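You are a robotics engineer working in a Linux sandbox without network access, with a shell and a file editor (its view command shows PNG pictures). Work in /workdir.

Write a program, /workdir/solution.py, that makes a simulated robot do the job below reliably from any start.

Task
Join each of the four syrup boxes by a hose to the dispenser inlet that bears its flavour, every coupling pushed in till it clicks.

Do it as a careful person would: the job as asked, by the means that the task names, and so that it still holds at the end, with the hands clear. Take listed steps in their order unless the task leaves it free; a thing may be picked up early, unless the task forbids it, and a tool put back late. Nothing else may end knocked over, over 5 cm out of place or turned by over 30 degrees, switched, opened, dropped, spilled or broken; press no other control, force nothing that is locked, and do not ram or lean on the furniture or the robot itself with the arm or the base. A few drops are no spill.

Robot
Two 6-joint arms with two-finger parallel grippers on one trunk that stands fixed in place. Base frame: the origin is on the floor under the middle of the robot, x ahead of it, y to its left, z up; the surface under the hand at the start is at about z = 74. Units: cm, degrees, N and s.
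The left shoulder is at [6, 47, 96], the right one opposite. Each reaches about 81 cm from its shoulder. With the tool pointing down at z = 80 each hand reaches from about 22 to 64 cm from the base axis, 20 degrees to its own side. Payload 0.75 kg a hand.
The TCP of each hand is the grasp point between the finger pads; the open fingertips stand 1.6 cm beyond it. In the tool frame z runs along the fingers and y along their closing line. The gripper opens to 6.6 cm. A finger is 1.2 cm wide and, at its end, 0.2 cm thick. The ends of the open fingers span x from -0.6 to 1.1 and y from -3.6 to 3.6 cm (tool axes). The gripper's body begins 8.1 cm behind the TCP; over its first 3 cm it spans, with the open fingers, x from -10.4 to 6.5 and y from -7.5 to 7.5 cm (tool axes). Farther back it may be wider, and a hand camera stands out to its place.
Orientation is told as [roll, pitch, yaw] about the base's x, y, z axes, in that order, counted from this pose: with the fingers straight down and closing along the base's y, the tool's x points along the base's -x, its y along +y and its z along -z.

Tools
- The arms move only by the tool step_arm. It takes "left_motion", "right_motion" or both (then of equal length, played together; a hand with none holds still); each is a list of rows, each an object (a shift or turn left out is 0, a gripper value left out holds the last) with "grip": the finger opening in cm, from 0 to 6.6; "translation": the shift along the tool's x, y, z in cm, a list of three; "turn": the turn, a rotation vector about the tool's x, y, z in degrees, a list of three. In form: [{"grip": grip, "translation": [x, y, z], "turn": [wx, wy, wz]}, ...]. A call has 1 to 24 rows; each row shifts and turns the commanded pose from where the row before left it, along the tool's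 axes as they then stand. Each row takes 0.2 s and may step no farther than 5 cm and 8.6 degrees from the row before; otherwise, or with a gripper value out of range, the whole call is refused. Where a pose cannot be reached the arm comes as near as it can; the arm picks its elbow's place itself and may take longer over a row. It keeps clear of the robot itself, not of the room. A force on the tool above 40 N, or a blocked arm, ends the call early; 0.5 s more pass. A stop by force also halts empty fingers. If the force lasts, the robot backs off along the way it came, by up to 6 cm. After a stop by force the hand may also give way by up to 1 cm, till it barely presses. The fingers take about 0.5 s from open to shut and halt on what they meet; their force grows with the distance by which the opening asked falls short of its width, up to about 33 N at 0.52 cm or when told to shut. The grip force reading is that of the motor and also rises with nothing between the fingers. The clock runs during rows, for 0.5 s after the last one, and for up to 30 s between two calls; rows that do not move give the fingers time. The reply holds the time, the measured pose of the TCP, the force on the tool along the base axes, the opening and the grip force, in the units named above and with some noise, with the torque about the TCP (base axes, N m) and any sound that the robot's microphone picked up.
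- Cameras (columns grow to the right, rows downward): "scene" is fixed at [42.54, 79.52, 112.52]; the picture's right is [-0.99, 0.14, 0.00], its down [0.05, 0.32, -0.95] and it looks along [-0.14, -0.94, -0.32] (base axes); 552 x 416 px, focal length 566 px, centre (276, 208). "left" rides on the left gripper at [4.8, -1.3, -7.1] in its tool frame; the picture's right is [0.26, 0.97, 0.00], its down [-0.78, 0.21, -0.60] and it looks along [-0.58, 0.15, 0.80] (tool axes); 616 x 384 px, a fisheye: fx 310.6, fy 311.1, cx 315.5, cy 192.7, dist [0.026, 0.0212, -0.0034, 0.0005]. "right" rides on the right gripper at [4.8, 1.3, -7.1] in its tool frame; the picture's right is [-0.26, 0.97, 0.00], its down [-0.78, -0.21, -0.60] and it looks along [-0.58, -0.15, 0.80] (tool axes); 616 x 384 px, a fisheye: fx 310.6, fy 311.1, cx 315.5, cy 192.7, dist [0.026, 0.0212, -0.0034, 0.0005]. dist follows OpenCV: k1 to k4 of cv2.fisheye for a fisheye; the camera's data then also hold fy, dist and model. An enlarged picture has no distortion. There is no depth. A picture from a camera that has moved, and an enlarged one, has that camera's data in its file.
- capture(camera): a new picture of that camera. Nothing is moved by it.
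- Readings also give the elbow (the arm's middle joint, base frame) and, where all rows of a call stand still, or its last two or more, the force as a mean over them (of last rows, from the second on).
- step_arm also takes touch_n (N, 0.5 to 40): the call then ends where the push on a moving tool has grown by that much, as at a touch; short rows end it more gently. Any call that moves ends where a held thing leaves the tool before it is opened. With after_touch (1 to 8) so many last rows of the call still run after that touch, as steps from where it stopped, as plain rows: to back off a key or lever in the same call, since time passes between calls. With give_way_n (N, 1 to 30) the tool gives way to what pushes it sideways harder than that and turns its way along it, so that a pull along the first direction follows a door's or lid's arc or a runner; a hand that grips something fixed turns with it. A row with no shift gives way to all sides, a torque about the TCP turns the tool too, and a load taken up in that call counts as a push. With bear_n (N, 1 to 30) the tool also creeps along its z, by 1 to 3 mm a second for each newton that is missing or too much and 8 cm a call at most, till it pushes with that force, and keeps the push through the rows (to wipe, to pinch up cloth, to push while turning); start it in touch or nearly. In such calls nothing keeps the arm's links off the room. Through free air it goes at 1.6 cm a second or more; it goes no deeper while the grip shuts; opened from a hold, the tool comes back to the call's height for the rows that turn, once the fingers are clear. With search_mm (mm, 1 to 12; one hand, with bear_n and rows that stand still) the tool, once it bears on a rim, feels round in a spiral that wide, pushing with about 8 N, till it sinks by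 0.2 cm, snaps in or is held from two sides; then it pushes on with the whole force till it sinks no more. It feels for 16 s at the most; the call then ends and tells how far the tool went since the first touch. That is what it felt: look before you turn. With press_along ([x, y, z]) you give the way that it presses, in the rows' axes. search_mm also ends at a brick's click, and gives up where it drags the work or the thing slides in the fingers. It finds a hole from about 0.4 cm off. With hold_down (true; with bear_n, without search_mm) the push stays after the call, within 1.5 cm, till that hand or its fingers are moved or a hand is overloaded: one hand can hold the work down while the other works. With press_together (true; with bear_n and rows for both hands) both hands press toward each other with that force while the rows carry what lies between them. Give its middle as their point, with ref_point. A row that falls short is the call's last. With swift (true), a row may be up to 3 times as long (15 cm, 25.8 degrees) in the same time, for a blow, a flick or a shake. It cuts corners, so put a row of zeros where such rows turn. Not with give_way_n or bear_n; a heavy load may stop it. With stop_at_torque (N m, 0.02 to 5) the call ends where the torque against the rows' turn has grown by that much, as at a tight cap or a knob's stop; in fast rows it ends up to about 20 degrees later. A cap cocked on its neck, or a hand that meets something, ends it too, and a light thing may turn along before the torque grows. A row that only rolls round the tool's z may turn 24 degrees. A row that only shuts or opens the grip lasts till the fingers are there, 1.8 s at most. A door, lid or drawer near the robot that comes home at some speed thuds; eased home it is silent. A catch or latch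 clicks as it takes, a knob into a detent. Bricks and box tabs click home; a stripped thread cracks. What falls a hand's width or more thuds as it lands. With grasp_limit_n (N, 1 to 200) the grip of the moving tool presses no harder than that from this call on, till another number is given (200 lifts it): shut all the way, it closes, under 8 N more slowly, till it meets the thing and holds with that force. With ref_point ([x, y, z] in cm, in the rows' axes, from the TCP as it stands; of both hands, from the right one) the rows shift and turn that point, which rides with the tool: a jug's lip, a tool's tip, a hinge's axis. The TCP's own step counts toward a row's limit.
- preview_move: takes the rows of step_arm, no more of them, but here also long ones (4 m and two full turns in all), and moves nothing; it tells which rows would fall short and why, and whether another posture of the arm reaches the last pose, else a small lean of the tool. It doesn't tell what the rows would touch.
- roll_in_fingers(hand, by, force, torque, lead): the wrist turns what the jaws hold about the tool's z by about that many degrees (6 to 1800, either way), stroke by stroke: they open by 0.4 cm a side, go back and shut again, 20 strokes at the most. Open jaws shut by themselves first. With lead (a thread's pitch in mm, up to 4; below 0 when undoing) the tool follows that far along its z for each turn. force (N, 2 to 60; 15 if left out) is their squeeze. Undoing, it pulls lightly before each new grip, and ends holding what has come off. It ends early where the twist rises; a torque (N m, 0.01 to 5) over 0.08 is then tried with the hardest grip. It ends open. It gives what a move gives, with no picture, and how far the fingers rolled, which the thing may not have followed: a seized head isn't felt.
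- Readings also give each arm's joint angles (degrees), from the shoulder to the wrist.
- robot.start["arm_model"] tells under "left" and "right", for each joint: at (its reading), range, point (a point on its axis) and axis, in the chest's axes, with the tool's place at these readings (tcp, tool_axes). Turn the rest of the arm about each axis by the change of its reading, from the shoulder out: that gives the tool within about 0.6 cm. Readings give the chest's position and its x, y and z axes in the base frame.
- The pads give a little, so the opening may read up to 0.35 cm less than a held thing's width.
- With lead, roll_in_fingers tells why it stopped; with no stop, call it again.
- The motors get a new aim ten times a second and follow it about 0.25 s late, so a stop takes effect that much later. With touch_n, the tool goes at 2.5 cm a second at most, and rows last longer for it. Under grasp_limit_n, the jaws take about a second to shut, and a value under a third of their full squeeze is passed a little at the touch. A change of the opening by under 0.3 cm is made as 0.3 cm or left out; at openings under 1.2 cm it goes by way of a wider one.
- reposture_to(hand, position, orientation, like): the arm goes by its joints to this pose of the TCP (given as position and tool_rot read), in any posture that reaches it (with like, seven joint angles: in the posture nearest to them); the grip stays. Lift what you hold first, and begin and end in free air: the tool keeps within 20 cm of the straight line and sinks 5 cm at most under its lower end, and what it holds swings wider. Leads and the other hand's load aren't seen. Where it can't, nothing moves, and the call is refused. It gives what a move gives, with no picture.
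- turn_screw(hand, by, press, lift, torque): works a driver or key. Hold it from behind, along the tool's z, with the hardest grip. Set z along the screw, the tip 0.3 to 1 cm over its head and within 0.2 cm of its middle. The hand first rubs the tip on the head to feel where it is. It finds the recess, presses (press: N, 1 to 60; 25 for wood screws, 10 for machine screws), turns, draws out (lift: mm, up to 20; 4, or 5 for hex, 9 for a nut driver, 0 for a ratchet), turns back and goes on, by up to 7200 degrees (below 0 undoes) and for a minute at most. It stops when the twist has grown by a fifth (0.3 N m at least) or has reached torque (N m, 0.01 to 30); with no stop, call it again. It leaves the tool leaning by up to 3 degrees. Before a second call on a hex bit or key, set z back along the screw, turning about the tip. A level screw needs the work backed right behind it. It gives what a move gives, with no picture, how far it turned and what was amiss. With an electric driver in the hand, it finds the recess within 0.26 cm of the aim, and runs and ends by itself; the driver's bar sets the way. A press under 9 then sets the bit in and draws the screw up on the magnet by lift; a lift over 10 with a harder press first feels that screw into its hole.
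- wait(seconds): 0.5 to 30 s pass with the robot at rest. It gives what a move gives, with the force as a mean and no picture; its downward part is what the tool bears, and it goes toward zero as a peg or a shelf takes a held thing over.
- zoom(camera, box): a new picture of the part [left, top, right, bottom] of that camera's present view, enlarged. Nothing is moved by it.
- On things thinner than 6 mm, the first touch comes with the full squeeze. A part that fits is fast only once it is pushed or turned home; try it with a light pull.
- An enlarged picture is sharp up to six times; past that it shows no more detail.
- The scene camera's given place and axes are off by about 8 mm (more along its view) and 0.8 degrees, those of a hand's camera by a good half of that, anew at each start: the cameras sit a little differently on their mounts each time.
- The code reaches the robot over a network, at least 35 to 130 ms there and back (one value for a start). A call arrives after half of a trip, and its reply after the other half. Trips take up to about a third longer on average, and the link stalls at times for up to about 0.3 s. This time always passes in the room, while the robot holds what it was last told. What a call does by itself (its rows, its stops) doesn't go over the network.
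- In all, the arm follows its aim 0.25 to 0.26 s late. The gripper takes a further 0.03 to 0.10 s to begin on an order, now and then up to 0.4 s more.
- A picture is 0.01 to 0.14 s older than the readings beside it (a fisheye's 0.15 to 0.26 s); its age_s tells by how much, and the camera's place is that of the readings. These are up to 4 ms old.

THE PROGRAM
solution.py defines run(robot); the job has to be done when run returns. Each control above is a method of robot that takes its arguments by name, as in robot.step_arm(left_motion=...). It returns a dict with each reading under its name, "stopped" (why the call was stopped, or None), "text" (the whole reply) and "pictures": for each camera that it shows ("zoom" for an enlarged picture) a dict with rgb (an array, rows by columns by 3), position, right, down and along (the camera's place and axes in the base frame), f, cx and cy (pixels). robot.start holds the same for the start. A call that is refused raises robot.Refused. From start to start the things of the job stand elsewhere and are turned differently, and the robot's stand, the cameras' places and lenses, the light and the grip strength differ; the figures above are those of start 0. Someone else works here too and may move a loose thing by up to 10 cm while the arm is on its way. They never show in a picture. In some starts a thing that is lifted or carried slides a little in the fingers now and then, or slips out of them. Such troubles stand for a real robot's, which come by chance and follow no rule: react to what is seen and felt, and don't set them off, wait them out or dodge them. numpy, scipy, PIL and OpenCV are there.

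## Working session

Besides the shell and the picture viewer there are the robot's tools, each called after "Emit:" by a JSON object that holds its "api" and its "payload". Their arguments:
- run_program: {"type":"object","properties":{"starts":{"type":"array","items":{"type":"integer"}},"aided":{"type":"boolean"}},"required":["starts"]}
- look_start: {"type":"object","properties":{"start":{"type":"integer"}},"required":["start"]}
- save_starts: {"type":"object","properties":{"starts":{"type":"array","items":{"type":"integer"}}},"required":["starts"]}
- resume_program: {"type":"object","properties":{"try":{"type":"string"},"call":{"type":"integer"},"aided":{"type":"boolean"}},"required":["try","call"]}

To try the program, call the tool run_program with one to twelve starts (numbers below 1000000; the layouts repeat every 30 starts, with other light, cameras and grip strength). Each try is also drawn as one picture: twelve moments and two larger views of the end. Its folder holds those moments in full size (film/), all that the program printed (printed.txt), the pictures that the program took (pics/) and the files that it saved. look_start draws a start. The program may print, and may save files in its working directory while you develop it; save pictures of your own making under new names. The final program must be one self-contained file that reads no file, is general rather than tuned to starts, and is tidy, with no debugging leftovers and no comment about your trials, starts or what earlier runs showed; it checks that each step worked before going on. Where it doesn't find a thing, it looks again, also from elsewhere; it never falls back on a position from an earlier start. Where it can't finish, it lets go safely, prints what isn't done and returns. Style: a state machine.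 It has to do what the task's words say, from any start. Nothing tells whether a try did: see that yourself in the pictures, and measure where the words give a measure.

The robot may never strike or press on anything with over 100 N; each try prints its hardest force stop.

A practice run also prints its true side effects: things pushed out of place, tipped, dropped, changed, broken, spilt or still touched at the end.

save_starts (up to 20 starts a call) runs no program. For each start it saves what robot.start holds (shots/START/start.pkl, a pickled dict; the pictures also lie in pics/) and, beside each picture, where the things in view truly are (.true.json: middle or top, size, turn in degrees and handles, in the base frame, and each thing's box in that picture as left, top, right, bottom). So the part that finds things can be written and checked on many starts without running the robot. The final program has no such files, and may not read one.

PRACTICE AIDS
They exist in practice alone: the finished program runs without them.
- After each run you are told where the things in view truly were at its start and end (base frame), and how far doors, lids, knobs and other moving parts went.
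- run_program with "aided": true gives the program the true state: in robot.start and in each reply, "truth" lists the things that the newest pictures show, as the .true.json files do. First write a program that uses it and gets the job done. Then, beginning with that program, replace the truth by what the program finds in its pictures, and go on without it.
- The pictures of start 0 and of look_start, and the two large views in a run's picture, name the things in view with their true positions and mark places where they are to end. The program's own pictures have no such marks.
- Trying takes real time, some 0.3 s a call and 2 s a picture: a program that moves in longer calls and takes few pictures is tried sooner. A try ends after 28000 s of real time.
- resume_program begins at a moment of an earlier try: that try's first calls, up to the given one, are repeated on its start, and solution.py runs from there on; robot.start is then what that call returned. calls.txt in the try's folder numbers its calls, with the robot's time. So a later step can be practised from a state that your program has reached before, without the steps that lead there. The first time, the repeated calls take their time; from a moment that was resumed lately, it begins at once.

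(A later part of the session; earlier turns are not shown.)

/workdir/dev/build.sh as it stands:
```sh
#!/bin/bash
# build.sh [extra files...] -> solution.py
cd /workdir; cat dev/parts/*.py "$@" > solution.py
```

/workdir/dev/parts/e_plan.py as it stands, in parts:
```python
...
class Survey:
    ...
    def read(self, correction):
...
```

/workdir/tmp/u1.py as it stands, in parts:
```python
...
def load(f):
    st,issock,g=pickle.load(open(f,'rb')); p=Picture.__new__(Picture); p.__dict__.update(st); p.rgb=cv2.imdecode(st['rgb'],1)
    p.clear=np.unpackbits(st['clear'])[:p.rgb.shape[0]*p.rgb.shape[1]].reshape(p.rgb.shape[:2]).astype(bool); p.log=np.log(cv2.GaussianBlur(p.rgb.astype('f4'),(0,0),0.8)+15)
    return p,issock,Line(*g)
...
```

Emit:
{"api": "run_program", "payload": {"starts": [100,101,102,103,104,105,106,107,108,109]}}

```text
start 100: the program ran to its end; ended at 1026 s after 781 calls; force stops 0; side effects: none; picture: runs/059_start100/film.png
truly, at the start (base frame, cm): syrup hose middle [23.5, 16.7, 74.5]; hose coupling middle [21.3, 0.8, 74.9], turned -178.0 degrees; hose coupling middle [27.6, 1.1, 74.9], turned -180.0 degrees; syrup hose middle [37.2, 19.4, 74.5]; hose coupling middle [34.0, 3.6, 74.9], turned 179.0 degrees; hose coupling middle [40.4, 3.6, 74.9], turned 177.0 degrees; syrup hose middle [25.1, -42.8, 74.7]; hose coupling middle [22.8, -26.5, 74.9], turned -2.0 degrees; hose coupling middle [29.4, -27.7, 74.9], turned -1.0 degrees; syrup hose middle [32.8, -36.8, 74.7]; hose coupling middle [33.5, -21.0, 74.9], turned -18.0 degrees; hose coupling middle [39.9, -21.9, 74.9], turned 164.0 degrees; drip mat middle [35.6, -10.0, 74.2], turned -91.0 degrees; grape syrup box middle [56.7, 10.2, 79.7], turned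 -91.0 degrees; syrup dispenser middle [57.9, -10.0, 89.0], turned -90.0 degrees; peach syrup box middle [57.9, -43.5, 79.7], turned -90.0 degrees
truly, at the end (base frame, cm): syrup hose middle [31.6, -1.1, 76.1]; hose coupling middle [43.9, 10.7, 78.2], turned -93.0 degrees; hose coupling middle [44.8, -12.4, 78.2], turned 103.0 degrees; syrup hose middle [30.9, 7.7, 77.6]; hose coupling middle [42.6, 23.7, 78.2], turned 91.0 degrees; hose coupling middle [44.9, -7.4, 78.2], turned -89.0 degrees; syrup hose middle [31.3, -16.5, 77.1]; hose coupling middle [44.8, -30.0, 78.2], turned -89.0 degrees; hose coupling middle [44.9, -2.5, 78.1], turned -85.0 degrees; syrup hose middle [30.5, -31.0, 76.6]; hose coupling middle [44.9, -43.5, 78.2], turned 93.0 degrees; hose coupling middle [44.8, -17.5, 78.2], turned -90.0 degrees; peach syrup box middle [57.9, -43.5, 79.7], turned -90.0 degrees; mint syrup box middle [57.9, -30.0, 79.7], turned -90.0 degrees; lemon syrup box middle [55.6, 23.8, 79.7], turned -90.0 degrees; drip mat middle [35.5, -9.7, 74.2], turned -92.0 degrees

start 101: the program ran to its end; ended at 892 s after 689 calls; force stops 0; side effects: none; picture: runs/059_start101/film.png
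truly, at the start (base frame, cm): syrup hose middle [31.9, 36.7, 74.5]; hose coupling middle [33.8, 20.7, 74.9], turned -162.0 degrees; hose coupling middle [39.9, 22.6, 74.9], turned -163.0 degrees; syrup hose middle [50.4, 32.3, 74.5]; hose coupling middle [45.3, 16.9, 74.9], turned 172.0 degrees; hose coupling middle [51.7, 16.2, 74.9], turned 170.0 degrees; syrup hose middle [35.5, -24.2, 74.5]; hose coupling middle [31.9, -8.5, 74.9], turned -179.0 degrees; hose coupling middle [38.3, -8.3, 74.9], turned 180.0 degrees; syrup hose middle [52.2, -21.4, 74.5]; hose coupling middle [46.1, -6.9, 74.9], turned -162.0 degrees; hose coupling middle [52.1, -4.9, 74.9], turned -163.0 degrees; grape syrup box middle [66.6, 25.1, 79.7], turned -88.0 degrees; drip mat middle [44.7, 5.5, 74.2], turned -88.0 degrees; lemon syrup box middle [66.5, 39.1, 79.7], turned -90.0 degrees; syrup dispenser middle [67.9, 5.0, 89.0], turned -90.0 degrees
truly, at the end (base frame, cm): syrup hose middle [41.1, 12.9, 76.2]; hose coupling middle [53.6, 24.6, 78.2], turned -101.0 degrees; hose coupling middle [54.9, 2.6, 78.2], turned 90.0 degrees; syrup hose middle [43.2, 23.0, 76.8]; hose coupling middle [54.8, 7.5, 78.2], turned 90.0 degrees; hose coupling middle [53.4, 39.0, 78.2], turned -91.0 degrees; syrup hose middle [42.2, -0.6, 76.9]; hose coupling middle [54.9, -14.9, 78.2], turned -86.0 degrees; hose coupling middle [54.9, 12.5, 78.2], turned 87.0 degrees; syrup hose middle [41.2, -15.0, 77.5]; hose coupling middle [53.4, -28.7, 78.2], turned 82.0 degrees; hose coupling middle [55.0, -2.5, 78.2], turned -89.0 degrees; lemon syrup box middle [66.5, 39.1, 79.7], turned -90.0 degrees

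start 102: the program ran to its end; ended at 991 s after 765 calls; force stops 0; side effects: none; picture: runs/059_start102/film.png
truly, at the start (base frame, cm): syrup hose middle [33.2, 24.8, 74.5]; hose coupling middle [32.4, 8.7, 74.9], turned -173.0 degrees; hose coupling middle [38.7, 9.7, 74.9], turned -175.0 degrees; syrup hose middle [48.1, 27.7, 74.5]; hose coupling middle [46.3, 11.7, 74.9], turned -176.0 degrees; hose coupling middle [52.7, 12.2, 74.9], turned -178.0 degrees; syrup hose middle [37.1, -29.6, 74.5]; hose coupling middle [31.8, -14.3, 74.9], turned -174.0 degrees; hose coupling middle [38.0, -13.5, 74.9], turned 160.0 degrees; syrup hose middle [43.9, -32.4, 74.8]; hose coupling middle [45.4, -16.5, 74.9], turned 167.0 degrees; hose coupling middle [48.7, -17.3, 74.9], turned 173.0 degrees; drip mat middle [44.4, -0.5, 74.2], turned -85.0 degrees
truly, at the end (base frame, cm): syrup hose middle [41.8, 8.9, 76.3]; hose coupling middle [54.4, 20.2, 78.2], turned -114.0 degrees; hose coupling middle [54.9, -2.5, 78.2], turned 119.0 degrees; syrup hose middle [40.0, 17.0, 77.6]; hose coupling middle [50.9, 33.1, 78.2], turned 93.0 degrees; hose coupling middle [54.9, 2.5, 78.2], turned 84.0 degrees; syrup hose middle [41.3, -4.7, 77.0]; hose coupling middle [53.5, -19.0, 78.2], turned 83.0 degrees; hose coupling middle [54.9, 7.5, 78.2], turned 87.0 degrees; syrup hose middle [40.0, -20.3, 76.5]; hose coupling middle [54.8, -7.5, 78.2], turned 89.0 degrees; hose coupling middle [54.2, -33.8, 78.2], turned 72.0 degrees; lemon syrup box middle [63.9, 33.4, 79.7], turned -89.0 degrees

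start 103: the program ran to its end; ended at 1358 s after 1011 calls; force stops 0; side effects: none; picture: runs/059_start103/film.png
truly, at the start (base frame, cm): syrup hose middle [26.3, 17.8, 74.5]; hose coupling middle [23.9, 1.8, 74.9], turned -179.0 degrees; hose coupling middle [30.3, 2.1, 74.9], turned 180.0 degrees; syrup hose middle [38.6, 19.1, 74.5]; hose coupling middle [34.1, 3.6, 74.9], turned 174.0 degrees; hose coupling middle [40.5, 3.1, 74.9], turned 172.0 degrees; syrup hose middle [32.6, -40.4, 74.7]; hose coupling middle [24.1, -26.2, 74.9], turned 24.0 degrees; hose coupling middle [30.0, -25.1, 74.9], turned -50.0 degrees; syrup hose middle [40.0, -37.4, 74.7]; hose coupling middle [36.4, -22.4, 74.9], turned 177.0 degrees; hose coupling middle [42.7, -20.9, 74.9], turned -179.0 degrees; drip mat middle [33.3, -10.0, 74.2], turned -81.0 degrees; grape syrup box middle [57.9, 10.0, 79.7], turned -90.0 degrees; syrup dispenser middle [57.9, -10.0, 89.0], turned -90.0 degrees; peach syrup box middle [54.7, -42.9, 79.7], turned -91.0 degrees
truly, at the end (base frame, cm): syrup hose middle [32.0, -1.2, 75.8]; hose coupling middle [44.9, 10.0, 78.2], turned -94.0 degrees; hose coupling middle [44.8, -12.5, 78.2], turned -100.0 degrees; syrup hose middle [30.1, 6.3, 77.6]; hose coupling middle [41.0, 23.3, 78.2], turned -104.0 degrees; hose coupling middle [44.8, -7.5, 78.2], turned 89.0 degrees; syrup hose middle [32.5, -17.8, 76.1]; hose coupling middle [44.9, -30.0, 78.2], turned -89.0 degrees; hose coupling middle [44.9, -2.6, 78.2], turned 90.0 degrees; syrup hose middle [29.0, -29.7, 77.8]; hose coupling middle [44.8, -17.5, 78.2], turned -89.0 degrees; hose coupling middle [41.6, -42.6, 78.2], turned -90.0 degrees; peach syrup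 box middle [54.7, -42.9, 79.7], turned -91.0 degrees; mint syrup box middle [57.9, -30.0, 79.7], turned -90.0 degrees; lemon syrup box middle [54.0, 23.6, 79.7], turned -89.0 degrees; drip mat middle [33.1, -9.4, 74.2], turned -80.0 degrees

start 104: the program ran to its end; ended at 960 s after 735 calls; force stops 0; side effects: none; picture: runs/059_start104/film.png
truly, at the start (base frame, cm): syrup hose middle [32.7, 28.3, 74.8]; hose coupling middle [28.6, 13.7, 74.9], turned 180.0 degrees; hose coupling middle [34.1, 11.5, 75.0], turned -151.0 degrees; syrup hose middle [37.8, 24.6, 74.5]; hose coupling middle [41.7, 8.9, 74.9], turned 24.0 degrees; hose coupling middle [47.4, 11.7, 74.9], turned -156.0 degrees; syrup hose middle [33.8, -31.3, 74.7]; hose coupling middle [27.4, -16.8, 74.9], turned 13.0 degrees; hose coupling middle [32.9, -15.0, 74.9], turned 13.0 degrees; syrup hose middle [41.8, -29.2, 74.5]; hose coupling middle [40.1, -13.2, 74.9], turned 177.0 degrees; hose coupling middle [46.4, -13.7, 74.9], turned 173.0 degrees; drip mat middle [40.3, -1.2, 74.2], turned -90.0 degrees; mint syrup box middle [62.5, -20.7, 79.7], turned -90.0 degrees; syrup dispenser middle [62.9, 0.0, 89.0], turned -90.0 degrees; peach syrup box middle [60.7, -34.7, 79.7], turned -94.0 degrees
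truly, at the end (base frame, cm): syrup hose middle [36.9, 8.7, 76.2]; hose coupling middle [49.9, 20.0, 78.2], turned -100.0 degrees; hose coupling middle [50.0, -2.5, 78.2], turned 92.0 degrees; syrup hose middle [39.0, 17.8, 76.7]; hose coupling middle [49.8, 2.5, 78.2], turned 91.0 degrees; hose coupling middle [48.7, 33.4, 78.2], turned 94.0 degrees; syrup hose middle [37.5, -6.1, 76.8]; hose coupling middle [49.4, -20.7, 78.2], turned -89.0 degrees; hose coupling middle [49.9, 7.5, 78.1], turned -80.0 degrees; syrup hose middle [36.5, -19.9, 76.7]; hose coupling middle [47.7, -33.8, 78.2], turned -93.0 degrees; hose coupling middle [49.8, -7.6, 78.2], turned -82.0 degrees; peach syrup box middle [60.7, -34.7, 79.7], turned -94.0 degrees; lemon syrup box middle [61.7, 33.0, 79.7], turned -92.0 degrees

start 105: the program ran to its end; ended at 1047 s after 832 calls; force stops 0; side effects: none; picture: runs/059_start105/film.png
truly, at the start (base frame, cm): syrup hose middle [34.8, 23.8, 74.5]; hose coupling middle [31.9, 7.9, 74.9], turned 180.0 degrees; hose coupling middle [38.3, 8.0, 74.9], turned 178.0 degrees; syrup hose middle [45.0, 23.1, 74.5]; hose coupling middle [43.7, 7.0, 74.9], turned -174.0 degrees; hose coupling middle [50.1, 7.8, 74.9], turned -176.0 degrees; syrup hose middle [31.5, -32.5, 74.5]; hose coupling middle [32.8, -16.4, 74.9], turned -16.0 degrees; hose coupling middle [39.0, -18.2, 74.9], turned -16.0 degrees; syrup hose middle [41.5, -31.5, 74.5]; hose coupling middle [44.1, -15.6, 74.9], turned 158.0 degrees; hose coupling middle [50.1, -17.8, 74.9], turned 157.0 degrees; drip mat middle [42.4, -4.9, 74.2], turned -93.0 degrees; mint syrup box middle [67.0, -24.7, 79.7], turned -93.0 degrees; syrup dispenser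 middle [67.9, -5.0, 89.0], turned -90.0 degrees; grape syrup box middle [67.9, 15.0, 79.7], turned -90.0 degrees
truly, at the end (base frame, cm): syrup hose middle [41.9, 3.7, 76.1]; hose coupling middle [54.8, 15.0, 78.2], turned 99.0 degrees; hose coupling middle [54.9, -7.4, 78.2], turned 93.0 degrees; syrup hose middle [41.1, 12.9, 76.4]; hose coupling middle [54.9, -2.5, 78.2], turned -94.0 degrees; hose coupling middle [54.9, 28.5, 78.2], turned -103.0 degrees; syrup hose middle [40.9, -9.9, 76.9]; hose coupling middle [54.1, -24.8, 78.2], turned 84.0 degrees; hose coupling middle [54.9, 2.5, 78.2], turned 90.0 degrees; syrup hose middle [40.4, -25.6, 76.4]; hose coupling middle [54.9, -12.5, 78.2], turned 90.0 degrees; hose coupling middle [54.9, -38.5, 78.2], turned -88.0 degrees

start 106: the program ran to its end; ended at 1483 s after 1171 calls; force stops 0; side effects: none; picture: runs/059_start106/film.png
truly, at the start (base frame, cm): syrup hose middle [40.8, 33.4, 74.7]; hose coupling middle [34.3, 18.5, 74.9], turned 167.0 degrees; hose coupling middle [40.0, 17.5, 74.9], turned 167.0 degrees; syrup hose middle [47.1, 34.1, 74.6]; hose coupling middle [47.0, 17.9, 74.9], turned 8.0 degrees; hose coupling middle [53.1, 19.3, 74.9], turned 12.0 degrees; syrup hose middle [39.4, -25.8, 74.6]; hose coupling middle [33.2, -10.8, 74.9], turned 11.0 degrees; hose coupling middle [39.5, -9.8, 74.9], turned 13.0 degrees; syrup hose middle [46.1, -23.8, 74.7]; hose coupling middle [45.4, -8.1, 74.9], turned 171.0 degrees; hose coupling middle [50.8, -8.2, 74.9], turned 172.0 degrees; drip mat middle [42.8, 4.1, 74.2], turned -97.0 degrees; mint syrup box middle [65.4, -15.1, 79.7], turned -88.0 degrees; syrup dispenser middle [67.9, 5.0, 89.0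], turned -90.0 degrees
truly, at the end (base frame, cm): syrup hose middle [41.9, 13.7, 76.4]; hose coupling middle [54.8, 25.0, 78.2], turned -95.0 degrees; hose coupling middle [54.9, 2.6, 78.2], turned -94.0 degrees; syrup hose middle [41.9, 20.7, 77.6]; hose coupling middle [54.4, 36.7, 78.2], turned 120.0 degrees; hose coupling middle [54.8, 7.6, 78.2], turned 89.0 degrees; syrup hose middle [41.0, -0.5, 77.0]; hose coupling middle [52.5, -15.5, 78.2], turned -42.0 degrees; hose coupling middle [54.9, 12.5, 78.2], turned 84.0 degrees; syrup hose middle [40.5, -15.4, 76.6]; hose coupling middle [54.9, -2.5, 78.2], turned 90.0 degrees; hose coupling middle [54.8, -28.5, 78.2], turned -77.0 degrees; lemon syrup box middle [65.9, 42.7, 79.7], turned -63.0 degrees

start 107: the program ran to its end; ended at 899 s after 671 calls; force stops 0; side effects: none; picture: runs/059_start107/film.png
truly, at the start (base frame, cm): syrup hose middle [28.1, 33.2, 74.5]; hose coupling middle [28.2, 17.1, 74.9], turned -170.0 degrees; hose coupling middle [34.5, 18.4, 74.9], turned -171.0 degrees; syrup hose middle [39.8, 32.0, 74.5]; hose coupling middle [38.7, 15.9, 74.9], turned -174.0 degrees; hose coupling middle [45.1, 16.8, 74.9], turned -176.0 degrees; syrup hose middle [35.2, -25.9, 74.5]; hose coupling middle [28.5, -11.2, 74.9], turned -167.0 degrees; hose coupling middle [34.8, -9.7, 74.9], turned -168.0 degrees; syrup hose middle [43.8, -25.0, 74.5]; hose coupling middle [39.1, -9.5, 74.9], turned 13.0 degrees; hose coupling middle [45.5, -9.0, 74.9], turned 12.0 degrees; grape syrup box middle [60.9, 24.9, 79.7], turned -87.0 degrees; lemon syrup box middle [61.2, 39.5, 79.7], turned -88.0 degrees; drip mat middle [39.2, 5.0, 74.2], turned -101.0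 degrees; syrup dispenser middle [62.9, 5.0, 89.0], turned -90.0 degrees
truly, at the end (base frame, cm): syrup hose middle [35.8, 12.5, 76.3]; hose coupling middle [48.0, 24.1, 78.2], turned -90.0 degrees; hose coupling middle [49.9, 2.5, 78.2], turned 96.0 degrees; syrup hose middle [36.0, 22.6, 77.4]; hose coupling middle [48.2, 39.0, 78.2], turned 140.0 degrees; hose coupling middle [49.8, 7.5, 78.2], turned 90.0 degrees; syrup hose middle [36.6, -1.1, 77.0]; hose coupling middle [49.2, -15.8, 78.2], turned 89.0 degrees; hose coupling middle [50.0, 12.5, 78.2], turned 89.0 degrees; syrup hose middle [35.4, -15.6, 76.7]; hose coupling middle [49.9, -2.5, 78.2], turned 90.0 degrees; hose coupling middle [50.0, -28.5, 78.2], turned -87.0 degrees; lemon syrup box middle [61.3, 39.5, 79.7], turned -88.0 degrees; grape syrup box middle [60.9, 24.9, 79.7], turned -87.0 degrees; peach syrup box middle [62.9, -28.5, 79.7], turned -90.0 degrees

start 108: the program ran to its end; ended at 833 s after 651 calls; force stops 0; side effects: none; picture: runs/059_start108/film.png
truly, at the start (base frame, cm): syrup hose middle [26.4, 27.9, 74.5]; hose coupling middle [28.9, 12.0, 74.9], turned -160.0 degrees; hose coupling middle [34.9, 14.2, 74.9], turned -160.0 degrees; syrup hose middle [45.2, 29.0, 74.5]; hose coupling middle [40.2, 13.6, 74.9], turned 172.0 degrees; hose coupling middle [46.6, 12.9, 74.9], turned 170.0 degrees; syrup hose middle [30.8, -25.6, 74.5]; hose coupling middle [27.0, -9.9, 74.9], turned -179.0 degrees; hose coupling middle [33.4, -9.7, 74.9], turned -180.0 degrees; syrup hose middle [39.3, -27.6, 74.5]; hose coupling middle [37.5, -11.6, 74.9], turned 174.0 degrees; hose coupling middle [43.8, -12.1, 74.9], turned 173.0 degrees;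 drip mat middle [39.0, -0.3, 74.2], turned -88.0 degrees; grape syrup box middle [62.8, 20.3, 79.7], turned -88.0 degrees; lemon syrup box middle [62.9, 33.5, 79.7], turned -90.0 degrees; syrup dispenser middle [62.9, 0.0, 89.0], turned -90.0 degrees
truly, at the end (base frame, cm): syrup hose middle [36.6, 8.3, 76.4]; hose coupling middle [49.7, 19.8, 78.2], turned -89.0 degrees; hose coupling middle [49.9, -2.5, 78.2], turned 90.0 degrees; syrup hose middle [36.2, 17.9, 76.5]; hose coupling middle [49.9, 2.5, 78.2], turned 92.0 degrees; hose coupling middle [50.0, 33.5, 78.2], turned 92.0 degrees; syrup hose middle [36.0, -5.7, 77.1]; hose coupling middle [48.4, -20.8, 78.2], turned 84.0 degrees; hose coupling middle [50.0, 7.5, 78.2], turned 90.0 degrees; syrup hose middle [37.5, -20.6, 76.6]; hose coupling middle [49.9, -7.6, 78.2], turned 68.0 degrees; hose coupling middle [50.0, -33.5, 78.2], turned -90.0 degrees; lemon syrup box middle [63.0, 33.5, 79.7], turned -90.0 degrees; peach syrup box middle [63.0, -33.5, 79.7], turned -90.0 degrees

start 109: the program ran to its end; ended at 1662 s after 1294 calls; force stops 0; side effects: none; picture: runs/059_start109/film.png
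truly, at the start (base frame, cm): syrup hose middle [31.4, 28.3, 74.5]; hose coupling middle [24.3, 13.8, 74.9], turned 162.0 degrees; hose coupling middle [30.5, 12.1, 74.9], turned 166.0 degrees; syrup hose middle [39.8, 26.4, 74.7]; hose coupling middle [36.4, 10.6, 74.9], turned -3.0 degrees; hose coupling middle [42.3, 10.5, 74.9], turned -3.0 degrees; syrup hose middle [25.0, -27.5, 74.5]; hose coupling middle [20.9, -11.9, 74.9], turned -177.0 degrees; hose coupling middle [27.2, -11.6, 74.9], turned -179.0 degrees; syrup hose middle [40.9, -29.6, 74.5]; hose coupling middle [34.1, -15.7, 74.9], turned -156.0 degrees; hose coupling middle [39.9, -13.1, 74.9], turned -158.0 degrees; mint syrup box middle [57.9, -20.0, 79.7], turned -90.0 degrees; peach syrup box middle [55.0, -33.5, 79.7], turned -87.0 degrees; drip mat middle [35.1, 1.3, 74.2], turned -90.0 degrees; syrup dispenser middle [57.9, 0.0, 89.0], turned -90.0 degrees
truly, at the end (base frame, cm): syrup hose middle [32.0, 8.7, 76.0]; hose coupling middle [44.8, 20.0, 78.2], turned 100.0 degrees; hose coupling middle [45.0, -2.5, 78.2], turned -99.0 degrees; syrup hose middle [30.8, 16.0, 77.6]; hose coupling middle [43.4, 32.2, 78.2], turned 108.0 degrees; hose coupling middle [44.8, 2.6, 78.2], turned 90.0 degrees; syrup hose middle [28.2, -21.1, 75.2]; hose coupling middle [44.9, -20.0, 78.2], turned -89.0 degrees; hose coupling middle [27.2, -4.6, 74.9], turned -173.0 degrees; syrup hose middle [31.1, -20.6, 78.4]; hose coupling middle [42.0, -34.2, 78.2], turned -83.0 degrees; hose coupling middle [44.8, -7.5, 78.2], turned 78.0 degrees; peach syrup box middle [55.0, -33.5, 79.7], turned -87.0 degrees; lemon syrup box middle [55.9, 36.0, 79.7], turned -73.0 degrees; mint syrup box middle [57.9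, -20.0, 79.7], turned -90.0 degrees; grape syrup box middle [57.9, 20.0, 79.7], turned -90.0 degrees
Not done: no coupling has clicked into the mint inlet.
```

```bash
cd /workdir; ls runs/059_start109 | head -20; cat runs/059_start109/printed.txt; python3 - <<'E'
import json,glob
for st in (16,19):
    seen={}
    for f in glob.glob(f'shots/{st}/**/*.true.json',recursive=True):
        d=json.load(open(f)); 
        for t in (d if isinstance(d,list) else d.get('things',[])):
            if 'box' in t['name']: seen[t['name']]=(t.get('middle'),t.get('turn'))
    print(st,seen)
E
grep -h "lemon syrup box" runs/05[2-7]_start{16,46,76}/result* 2>/dev/null | head -3; ls runs | grep -E "start(16|46|76|19|49|79)$"
```

```text
calls.txt
film
film.png
pics
printed.txt
solution.py
Not done: no coupling has clicked into the mint inlet.
16 {'mint syrup box': (None, None)}
19 {'mint syrup box': (None, None), 'peach syrup box': (None, None)}
011_start19
013_start19
030_start19
037_start16
038_start16
039_start16
042_start16
043_start16
048_start46
048_start49
050_start16
050_start19
052_start16
052_start19
053_start16
054_start16
056_start79
```

View /workdir/runs/059_start109/film.png

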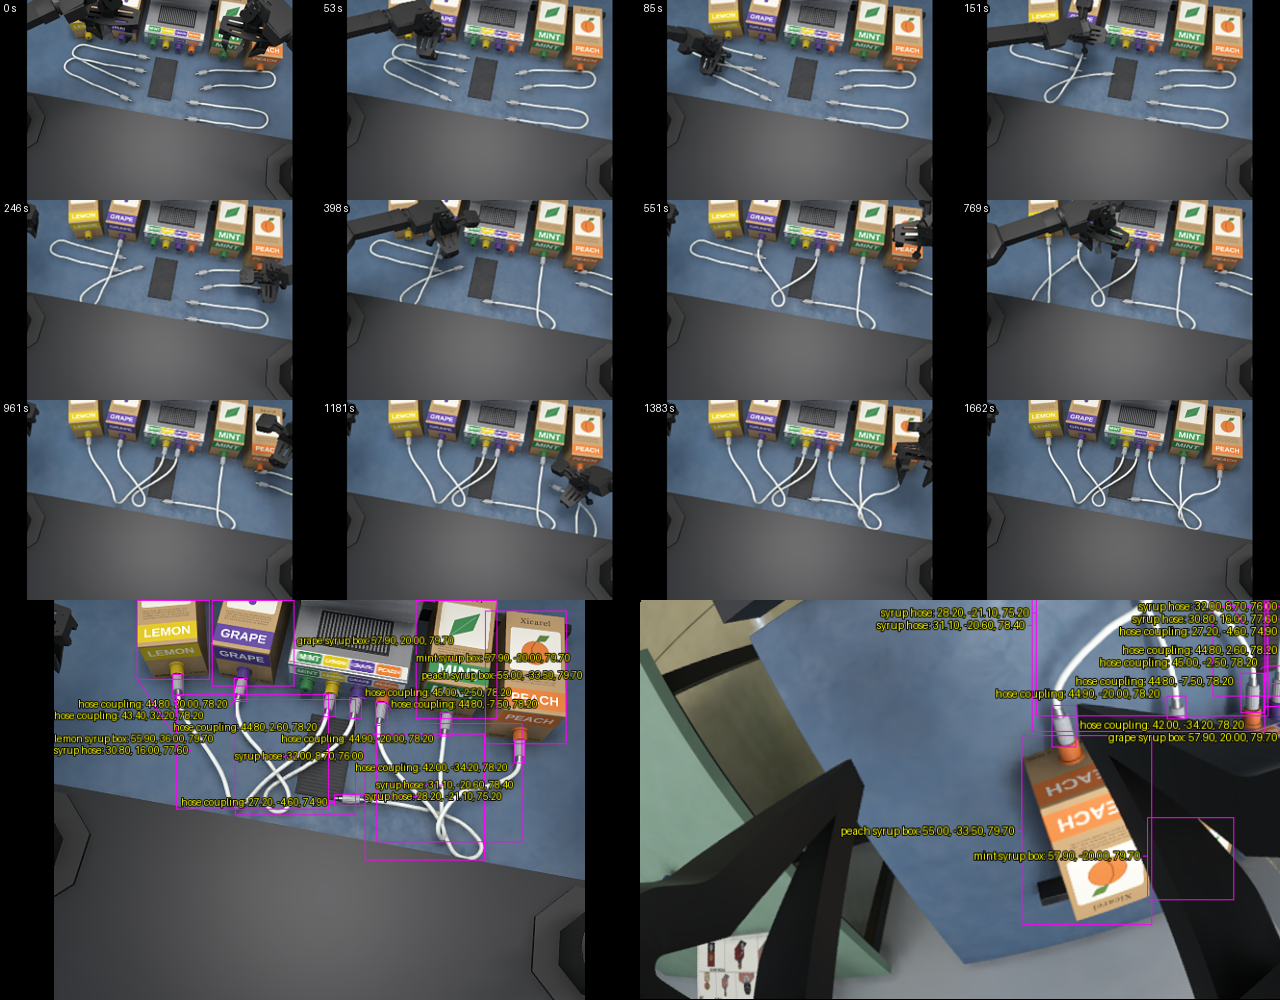

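```bash
cd /workdir; awk '{print $1,$2,$3,$4,$5,$6,$7,$8}' runs/059_start109/calls.txt | sed -n '395,470p' | cut -c1-100; ls runs/059_start109/pics | wc -l; python3 - <<'E'
import json,glob
for st in (16,):
    for f in glob.glob(f'shots/{st}/**/*.true.json',recursive=True): print(open(f).read()[:300])
E
```

```text
395 531.3 s capture    
396 532.8 s step_arm    
397 532.9 s capture    
398 537.3 s step_arm    
399 540.1 s step_arm    
400 540.3 s capture    
401 541.8 s step_arm    
402 541.9 s capture    
403 543.4 s step_arm    
404 543.5 s capture    
405 545.0 s step_arm    
406 545.1 s capture    
407 546.5 s step_arm    
408 546.7 s capture    
409 551.1 s step_arm    
410 554.0 s step_arm    
411 554.1 s capture    
412 555.5 s step_arm    
413 555.7 s capture    
414 557.1 s step_arm    
415 557.3 s capture    
416 558.7 s step_arm    
417 558.9 s capture    
418 560.5 s step_arm    
419 560.7 s capture    
420 565.2 s step_arm    
421 568.0 s step_arm    
422 568.2 s capture    
423 569.6 s step_arm    
424 569.8 s capture    
425 571.2 s step_arm    
426 571.4 s capture    
427 572.8 s step_arm    
428 573.0 s capture    
429 574.4 s step_arm    
430 574.5 s capture    
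431 579.6 s step_arm    
432 582.5 s step_arm    
433 582.6 s capture    
434 584.1 s step_arm    
435 584.2 s capture    
436 585.7 s step_arm    
437 585.8 s capture    
438 587.3 s step_arm    
439 587.4 s capture    
440 588.9 s step_arm    
441 589.0 s capture    
442 593.9 s step_arm    
443 596.7 s step_arm    
444 596.9 s capture    
445 598.3 s step_arm    
446 598.4 s capture    
447 599.9 s step_arm    
448 600.0 s capture    
449 601.5 s step_arm    
450 601.6 s capture    
451 603.1 s step_arm    
452 603.2 s capture    
453 607.9 s step_arm    
454 610.8 s step_arm    
455 610.9 s capture    
456 612.3 s step_arm    
457 612.5 s capture    
458 614.0 s step_arm    
459 614.1 s capture    
460 615.5 s step_arm    
461 615.7 s capture    
462 617.3 s step_arm    
463 617.5 s capture    
464 622.2 s step_arm    
465 625.0 s step_arm    
466 625.2 s capture    
467 626.7 s step_arm    
468 626.8 s capture    
469 628.2 s step_arm    
470 628.4 s capture    
890
{"time_s": 0.0, "things": [{"name": "syrup hose", "centre": [40.8, 33.4, 74.7], "corners": [[34.8, 21.1, 74.9], [40.6, 20.0, 74.9], [45.6, 43.4, 74.6], [41.5, 45.0, 74.4]], "top_z": 75.2, "box": [190, 178, 229, 219]}, {"name": "hose coupling", "centre": [34.3, 18.5, 74.9], "size": [1.8, 1.8, 5.7], "
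{"time_s": 0.0, "things": [{"name": "syrup hose", "centre": [40.8, 33.4, 74.7], "corners": [[34.8, 21.1, 74.9], [40.6, 20.0, 74.9], [45.6, 43.4, 74.6], [41.5, 45.0, 74.4]], "top_z": 75.2, "box": [552, -14, 681, 90]}, {"name": "hose coupling", "centre": [34.3, 18.5, 74.9], "size": [1.8, 1.8, 5.7], "y
{"time_s": 0.0, "things": [{"name": "syrup hose", "centre": [40.8, 33.4, 74.7], "corners": [[34.8, 21.1, 74.9], [40.6, 20.0, 74.9], [45.6, 43.4, 74.6], [41.5, 45.0, 74.4]], "top_z": 75.2, "box": [329, 63, 483, 170]}, {"name": "hose coupling", "centre": [34.3, 18.5, 74.9], "size": [1.8, 1.8, 5.7], "y
```

```bash
cd /workdir; dev/build.sh dev/dbg.py; cat dev/dbg.py | sed -n 1,200p | cut -c1-220
```

```text
# ---- development helpers
import pickle
np.set_printoptions(precision=2, suppress=True, linewidth=220)
def fmt(a):
    if isinstance(a, Line): return f'L({a.origin} {a.axis})'
    if isinstance(a, (float, np.floating)): return f'{a:.2f}'
    return str(a)
def note(*a):
    with open('log.txt', 'a') as f: print(*[fmt(x) for x in a], f'#{_count[0]}', file=f)
_count = [0]
def save_img(name, rgb):
    _count[0] += 1
    cv2.imwrite(f'd{_count[0]:03d}_{name}.jpg', rgb[..., ::-1], [1, 88])
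def draw_fit(picture, shape, line, text=''):
    im = (255 * (picture.rgb / 255.) ** 0.7).astype('u1').copy()
    im[~picture.clear, 2] = 120
    for u in picture.project(shape.outline(line, picture.eye)[0]):
        if np.isfinite(u).all() and np.abs(u).max() < 5000: cv2.circle(im, (int(u[0]), int(u[1])), 1, (255, 0, 0), -1)
    cv2.putText(im, text, (5, 40), 0, 0.8, (255, 255, 0), 2)
    return im
_locate, _refine, _inside = locate, refine, [0]
def locate(picture, shape, *a, **k):
    _inside[0] = 1; r = _locate(picture, shape, *a, **k); _inside[0] = 0
    if r[1] < 0.65 and shape in (SOCKET, COUPLING):
        st = {**{k: v for k, v in picture.__dict__.items() if k not in ('log', 'rgb', 'clear')}, 'rgb': cv2.imencode('.png', picture.rgb)[1], 'clear': np.packbits(picture.clear)}
        pickle.dump((st, shape is SOCKET, tuple(a[0])), open(f'l{_count[0] + 1:03d}.pkl', 'wb'))
    save_img('loc_' + ('S' if shape is SOCKET else 'C'), draw_fit(picture, shape, r[0], f'{r[1]:.2f}')); return r
def refine(picture, shape, *a, **k):
    r = _refine(picture, shape, *a, **k)
    if not _inside[0]: save_img('ref_' + ('S' if shape is SOCKET else 'C'), draw_fit(picture, shape, r[0], f'{r[1]:.2f}'))
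    return r
def truth_marks(things, C=None, S=None):
    C = [] if C is None else C; S = {} if S is None else S
    for t in things:
        if t['name'] == 'syrup hose': hose = t
        if 'coupling' in t['name']:
            c = np.array(t['centre']); k = np.array(hose['corners']); d = np.linalg.norm(k - c, axis=1); a = unit(k[d.argmin()] - c)
            if d.min() < 3.2 and not any(np.linalg.norm(o.at(2.85) - c) < 1 for o in C): C.append(Line(c - 2.85 * a, a))
        if 'box' in t['name']:
            a = heading(np.radians(t['yaw'] + 90)); S[t['name'].split()[0], 'box'] = Line(np.array([*t['centre'][:2], 78.2]) - 11.6 * a, a)
        if 'disp' in t['name']:
            for n, dy in zip(('mint', 'lemon', 'grape', 'peach'), (7.5, 2.5, -2.5, -7.5)): S[n, 'inlet'] = Line(np.array([t['centre'][0] - 11.6, t['centre'][1] + dy, 78.2]), X)
    return C, S

def topdown(m, im=None, k=2):
    if im is None: im=np.clip(np.exp(m.log)-15,0,255).astype('u1')
    elif im.ndim==2: im=np.dstack([(np.clip(im,0,1)*255).astype('u1')]*3)
    out=cv2.resize(np.ascontiguousarray(np.swapaxes(im,0,1)[::-1,::-1]),None,fx=k,fy=k)
    def px(p):
        c=(np.asarray(p)[...,:2]-m.low)/m.CELL*k
        return np.stack([out.shape[1]-c[...,1],out.shape[0]-c[...,0]],-1).round().astype(int)
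    return out,px
_kept = {}
def draw_survey(s, ends=(), coupling=None, text=''):
    im, px = topdown(s.map, k=1.5)
    for k, l in s.sockets.items(): cv2.line(im, px(s.map.image_of(l.origin)), px(s.map.image_of(l.at(2))), (0, 0, 0), 1)
    for c in s.loose: cv2.circle(im, px(c.at(3.1)), 1 + int(2.5 * s.certainty(c)), (0, 160, 0), -1)
    cv2.line(im, px([s.edge, -99]), px([s.edge, 99]), (255, 128, 0), 1)
    for hose, col in zip(ends[:2], ((255, 0, 0), (0, 0, 255))):
        if len(hose.path) > 1: cv2.polylines(im, [px(hose.path)], False, col, 1)
    for _, path, end, cost in ends[:3]:
        cv2.putText(im, f'{cost:.0f}', px(end.at(-1.5)), 0, .5, (255, 255, 0), 1)
    if coupling is not None: cv2.circle(im, px(coupling.at(3.1)), 13, (255, 0, 255), 1)
    cv2.putText(im, text, (5, im.shape[0] - 8), 0, .55, (255, 255, 0), 2)
    return im
_truths = []
_picture = Arm.picture
def _pic(self):
    r = self.robot.capture(camera=self.name); _truths.append(r.get('truth')); del _truths[:-5]
    return self.develop(r['pictures'][self.name])
Arm.picture = _pic
def true_hoses(truths):
    H = {}
    for t in truths:
        if isinstance(t, dict): t = t.get('things') or sum([v for v in t.values() if isinstance(v, list)], [])
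        hose = None
        for x in t or []:
            if x['name'] == 'syrup hose':
                c = np.array(x['centre']); hose = next((k for k in H if np.linalg.norm(c - k) < 0.6), tuple(c)); H.setdefault(hose, [])
            if 'coupling' in x['name'] and hose is not None and not any(np.linalg.norm(np.array(x['centre']) - o) < 0.6 for o in H[hose]): H[hose].append(np.array(x['centre']))
    return list(H.values())
def judge(j):
    H = _kept.get('truth')
    if not H or j.grasp.on_hose: return ''
    p = j.coupling.at(2.85); d, h, c = min(((np.linalg.norm((c - p)[:2]) + 3 * (c[2] > 77.5), i, k) for i, h in enumerate(H) for k, c in enumerate(h)))
    other = [o for k, o in enumerate(H[h]) if k != c]; low = [o for h in H for o in h if o[2] < 73]
    good = (other and np.linalg.norm(other[0] - j.survey.plugged[j.anchor].at(2.85)) < 5) if j.anchor else not (other and other[0][2] > 77.9)
    return f'true {d:.1f} ' + ('' if good and d < 4.5 else 'WRONG ') + ('LOW' if low else '')
def keep(what, *a):
    if what == 'survey':
        pictures, j, side = a; _count[0] += 1; _kept.pop('ends', None); _kept['truth'] = true_hoses(_truths)
        state = [{**{k: v for k, v in p.__dict__.items() if k not in ('log', 'rgb', 'clear')}, 'rgb': cv2.imencode('.png', p.rgb)[1], 'clear': np.packbits(p.clear)} for p in pictures]
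        pickle.dump(dict(pictures=state, known={k: tuple(v) for k, v in j.sockets.items()}, plugged=set(j.plugged), side=side, truth=_kept['truth'], correction=j.corrections[side],
                         target=j.target, hint=j.hint and (tuple(j.hint.place), j.hint.weight)), open(f's{_count[0]:03d}.pkl', 'wb'))
        note('  survey', f's{_count[0]:03d}')
    if what == 'ends': _kept['ends'] = a[1]
    if what == 'plan':
        j, arm = a; note('  judge', judge(j))
        im = draw_survey(j.survey, _kept.get('ends', ()), j.coupling, f'{_count[0] + 1} {j.target[0]} {j.target[1]} {arm.name} {j.after_pick.__name__}')
        if j.grasp.on_hose:
            px = topdown(j.survey.map, k=1.5)[1]; t = j.tug; g = t.stretch.at(3.1); cv2.polylines(im, [px([g] + [p.position for p in t.way])], False, (0, 255, 255), 2); t.hint and cv2.line(im, px(t.hint.place.at(1)), px(
        save_img('map', im)
    if what == 'above':
        area, c, off = a; im, px = topdown(area, k=3); cv2.line(im, px(c.shifted(off).origin), px(c.shifted(off).at(5.7)), (255, 0, 0), 1); save_img('above', im)
    if what == 'final':
        j = a[0]; print('rounds', j.rounds, 'setbacks', j.attempt, 'plugged', len(j.plugged)); pairs = set()
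        for side in (1, -1):
            try:
                j.survey_side(side); save_img('map', draw_survey(j.survey, text='final'))
                for h in _kept['truth']:
                    keys = [min(j.sockets, key=lambda k: np.linalg.norm(j.sockets[k].at(-1.4) - c)) if abs(c[2] - 78.2) < 0.25 else ('loose', '') for c in h]
                    if len(keys) == 2: pairs.add(' '.join(sorted(k[0][:2] + k[1][:1] for k in keys)))
            except Setback as e: note('final', e)
        note('PAIRS', sorted(pairs)); j.use(j.arms[1])

Job.MOST_ROUNDS = 38
_recover = Job.recover
def _rec(self, *a):
    if self.attempt >= 13: self.rounds = 99
    return _recover(self, *a)
Job.recover = _rec
```

```bash
cd /workdir; export OMP_NUM_THREADS=1 OPENBLAS_NUM_THREADS=1; ls runs/059_start109/pics | sed -n '235,275p' | tr '\n' ' '; python3 - <<'E'
import json,glob
for st in (16,):
    for f in glob.glob(f'shots/{st}/**/*.true.json',recursive=True):
        print([(t['name'],t['centre'],t.get('yaw')) for t in json.load(open(f))['things'] if 'box' in t['name']])
E
grep -h "lemon" runs/054_start16/log.txt | head -3; head -c 600 runs/059_start109/pics/$(ls runs/059_start109/pics | grep json | sed -n 130p)
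```

```text
1197_right.json 1197_right.png 1199_right.json 1199_right.png 1202_right.json 1202_right.png 1204_right.json 1204_right.png 1206_right.json 1206_right.png 1208_right.json 1208_right.png 1210_right.json 1210_right.png 1213_right.json 1213_right.png 1215_right.json 1215_right.png 1217_right.json 1217_right.png 1219_right.json 1219_right.png 1221_right.json 1221_right.png 1224_right.json 1224_right.png 1226_right.json 1226_right.png 1228_right.json 1228_right.png 1230_right.json 1230_right.png 1232_right.json 1232_right.png 1235_right.json 1235_right.png 1237_right.json 1237_right.png 1239_right.json 1239_right.png 1242_right.json [('mint syrup box', [65.4, -15.2, 79.7], -88.0)]
[('mint syrup box', [65.4, -15.2, 79.7], -88.0)]
[('mint syrup box', [65.4, -15.2, 79.7], -88.0)]
  target ('lemon', 'box') {('left', 25): 0.1, ('left', 35): 0.0} 1 #166
  target ('lemon', 'box') {('left', 25): 0.1, ('left', 35): 0.0} 1 #171
PLUGGED ('lemon', 'box') #190
{"position": [28.16, -21.71, 107.77], "right": [0.004, 1.0, -0.0059], "down": [0.9961, -0.0034, 0.0877], "along": [0.0877, -0.0062, -0.9961], "f": 310.6, "cx": 315.5, "cy": 192.7, "fy": 311.1, "dist": [0.026, 0.0212, -0.0034, 0.0005], "model": "fisheye", "age_s": 0.211}
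```

Emit:
{"api": "run_program", "payload": {"starts": [109], "aided": true}}

```text
start 109: the program ran to its end; ended at 641 s after 502 calls; force stops 0; side effects: none; picture: runs/060_start109/film.png
truly, at the start (base frame, cm): syrup hose middle [31.4, 28.3, 74.5]; hose coupling middle [24.3, 13.8, 74.9], turned 162.0 degrees; hose coupling middle [30.5, 12.1, 74.9], turned 166.0 degrees; syrup hose middle [39.8, 26.4, 74.7]; hose coupling middle [36.4, 10.6, 74.9], turned -3.0 degrees; hose coupling middle [42.3, 10.5, 74.9], turned -3.0 degrees; syrup hose middle [25.0, -27.5, 74.5]; hose coupling middle [20.9, -11.9, 74.9], turned -177.0 degrees; hose coupling middle [27.2, -11.6, 74.9], turned -179.0 degrees; syrup hose middle [40.9, -29.6, 74.5]; hose coupling middle [34.1, -15.7, 74.9], turned -156.0 degrees; hose coupling middle [39.9, -13.1, 74.9], turned -158.0 degrees; mint syrup box middle [57.9, -20.0, 79.7], turned -90.0 degrees; peach syrup box middle [55.0, -33.5, 79.7], turned -87.0 degrees; drip mat middle [35.1, 1.3, 74.2], turned -90.0 degrees; syrup dispenser middle [57.9, 0.0, 89.0], turned -90.0 degrees
truly, at the end (base frame, cm): syrup hose middle [31.9, 8.7, 76.2]; hose coupling middle [44.8, 20.0, 78.2], turned -92.0 degrees; hose coupling middle [44.9, -2.5, 78.2], turned 92.0 degrees; syrup hose middle [39.1, 35.4, 74.5]; hose coupling middle [34.5, 19.8, 74.9], turned -5.0 degrees; hose coupling middle [40.6, 19.6, 74.9], turned -8.0 degrees; syrup hose middle [28.4, -20.4, 75.3]; hose coupling middle [44.8, -20.0, 78.2], turned -92.0 degrees; hose coupling middle [34.1, -5.6, 74.9], turned -22.0 degrees; syrup hose middle [40.8, -51.9, 74.5]; hose coupling middle [40.5, -36.7, 74.9], turned 180.0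 degrees; hose coupling middle [42.5, -35.9, 74.9], turned -169.0 degrees; peach syrup box middle [55.0, -33.5, 79.7], turned -87.0 degrees; lemon syrup box middle [55.9, 36.0, 79.7], turned -73.0 degrees; mint syrup box middle [57.9, -20.0, 79.7], turned -90.0 degrees; grape syrup box middle [57.9, 20.0, 79.7], turned -90.0 degrees
rounds 100 setbacks 13 plugged 3
Not done: no coupling has clicked into the lemon box.
Not done: no coupling has clicked into the lemon inlet.
Not done: no coupling has clicked into the mint inlet.
Not done: no coupling has clicked into the peach box.
Not done: no coupling has clicked into the peach inlet.
```

```bash
cd /workdir; grep -E "SETBACK|target|ends|PLUGGED|guess|lying|survey" runs/060_start109/log.txt | cut -c1-170 | tail -70
```

```text
  ends 4.3@[24.72 13.83] 10.1@[42.95 10.02] 13.4@[36.95 10.22] 19.6@[30.92 12.23]  #3
  target ('grape', 'box') {('left', 25): 0.0, ('left', 35): 0.0} 1 #3
  survey s008 #8
  ends 5.3@[24.67 13.83] 18.5@[41.09 19.62] 19.6@[30.67 12.03] 22.8@[34.5  22.82]  #8
  target ('grape', 'box') {('left', 25): 0.0, ('left', 35): 0.0} 1 #8
  lying [-0.14  0.5  -0.09] [0.28 0.96 0.01] 0.83 #11
  lying [-0.06 -0.02  0.  ] [0.28 0.96 0.  ] 0.84 #12
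  guess [-0.54  0.38 -0.03] #16
PLUGGED ('grape', 'box') #29
  survey s030 #30
  ends 10.2@[29.79  7.97] 31.3@[47.02 20.85] 36.9@[-11.16  30.71] 37.3@[41.93 20.34]  #30
  target ('grape', 'inlet') {('left', 25): 1.2, ('left', 35): 0.7, ('right', 25): 0.1, ('right', 35): 0.0} 1 #30
  survey s031 #31
  ends 3.4@[ 20.24 -11.27] 19.3@[ 26.64 -10.47] 23.4@[ 39.6  -10.68] 28.7@[ 33.8  -14.08]  #31
  target ('mint', 'box') {('right', 25): 0.8, ('right', 35): 1.5} 1 #31
  survey s036 #36
  ends 4.1@[ 20.29 -11.37] 20.2@[ 26.69 -10.37] 46.3@[ 44.07 -33.77] 50.5@[ 41.89 -34.97]  #36
  target ('mint', 'box') {('right', 25): 0.8, ('right', 35): 1.5} 1 #36
  lying [ 0.07 -1.05 -0.35] [ 0.13 -0.99 -0.03] 0.91 #39
  lying [-0.2  -0.09  0.04] [ 0.13 -0.99 -0.03] 0.89 #40
  guess [ 0.35 -1.21  0.42] #43
PLUGGED ('mint', 'box') #56
  survey s057 #57
  ends 11.3@[29.79  8.03] 32.4@[46.75 20.49] 38.2@[-10.99  30.71] 39.3@[41.3  20.18]  #57
  target ('grape', 'inlet') {('left', 25): 1.1, ('left', 35): 0.6, ('right', 25): 0.1, ('right', 35): 0.0} 1 #57
  lying [-0.    0.54 -0.04] [ 0.09  1.   -0.  ] 0.82 #60
  lying [-0.03  0.01 -0.06] [0.09 1.   0.  ] 0.85 #61
  guess [-0.19  0.12 -0.1 ] #64
PLUGGED ('grape', 'inlet') #80
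  survey s081 #81
  ends 7.4@[33.68 -4.03] 31.5@[ 47.35 -17.17] 34.0@[-12.27 -24.28] 55.5@[ 45.82 -60.22]  #81
SETBACK choose no hand reaches the socket #81
  survey s082 #82
  ends 7.3@[33.43 -4.51] 31.6@[ 46.64 -17.29] 35.9@[-11.15 -26.89] 54.5@[ 28.51 -21.25]  #82
SETBACK choose no hand reaches the socket #82
  survey s083 #83
  ends 7.7@[34.13 -3.75] 34.5@[-11.84 -22.88] 35.7@[ 48.12 -17.51] 56.5@[ 20.69 -41.14]  #83
SETBACK choose no hand reaches the socket #83
  survey s084 #84
  ends 6.6@[33.53 -3.89] 33.7@[ 47.25 -16.49] 34.3@[-10.84 -25.87] 51.4@[ 22.13 -63.89]  #84
SETBACK choose no hand reaches the socket #84
  survey s085 #85
  ends 6.0@[33.93 -4.17] 31.6@[-10.4  -26.52] 34.2@[ 46.93 -17.49] 55.8@[ 46.29 -59.77]  #85
SETBACK choose no hand reaches the socket #85
  survey s086 #86
  ends 8.7@[33.38 -4.57] 29.9@[ 46.64 -17.02] 34.3@[ -8.53 -29.96] 53.3@[ 28.66 -21.1 ]  #86
SETBACK choose no hand reaches the socket #86
  survey s087 #87
  ends 6.9@[33.93 -4.14] 33.6@[-12.1  -22.84] 34.3@[ 47.92 -17.62] 55.3@[ 22.1  -62.33]  #87
SETBACK choose no hand reaches the socket #87
  survey s088 #88
  ends 7.3@[33.53 -3.92] 34.1@[-11.87 -24.33] 34.7@[ 47.49 -16.92] 51.0@[ 22.13 -63.92]  #88
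SETBACK choose no hand reaches the socket #88
  survey s089 #89
  ends 5.5@[33.93 -4.37] 31.2@[-10.4 -26.5] 33.1@[ 47.17 -17.48] 53.9@[ 46.07 -60.16]  #89
SETBACK choose no hand reaches the socket #89
  survey s090 #90
  ends 5.9@[33.43 -4.59] 30.3@[ 46.76 -17.07] 35.0@[ -5.33 -32.94] 52.8@[ 28.71 -21.12]  #90
SETBACK choose no hand reaches the socket #90
  survey s091 #91
  ends 7.2@[34.13 -3.96] 33.0@[-11.81 -22.87] 33.0@[ 48.32 -17.83] 54.5@[ 46.07 -59.55]  #91
SETBACK choose no hand reaches the socket #91
  survey s092 #92
  ends 9.2@[33.53 -3.93] 35.7@[ 47.37 -16.65] 36.4@[-11.75 -24.45] 50.3@[ 16.47 -47.33]  #92
SETBACK choose no hand reaches the socket #92
  survey s093 #93
  ends 6.7@[33.93 -4.1 ] 31.8@[-10.39 -26.41] 34.8@[ 47.75 -17.37] 54.4@[ 46.07 -60.09]  #93
SETBACK choose no hand reaches the socket #93
  survey s094 #94
  survey s096 #96
```

Emit:
{"api": "save_starts", "payload": {"starts": [109]}}

```text
shots/109: start.pkl, pics/000_scene.true.json, pics/000_right.true.json, pics/000_left.true.json
```

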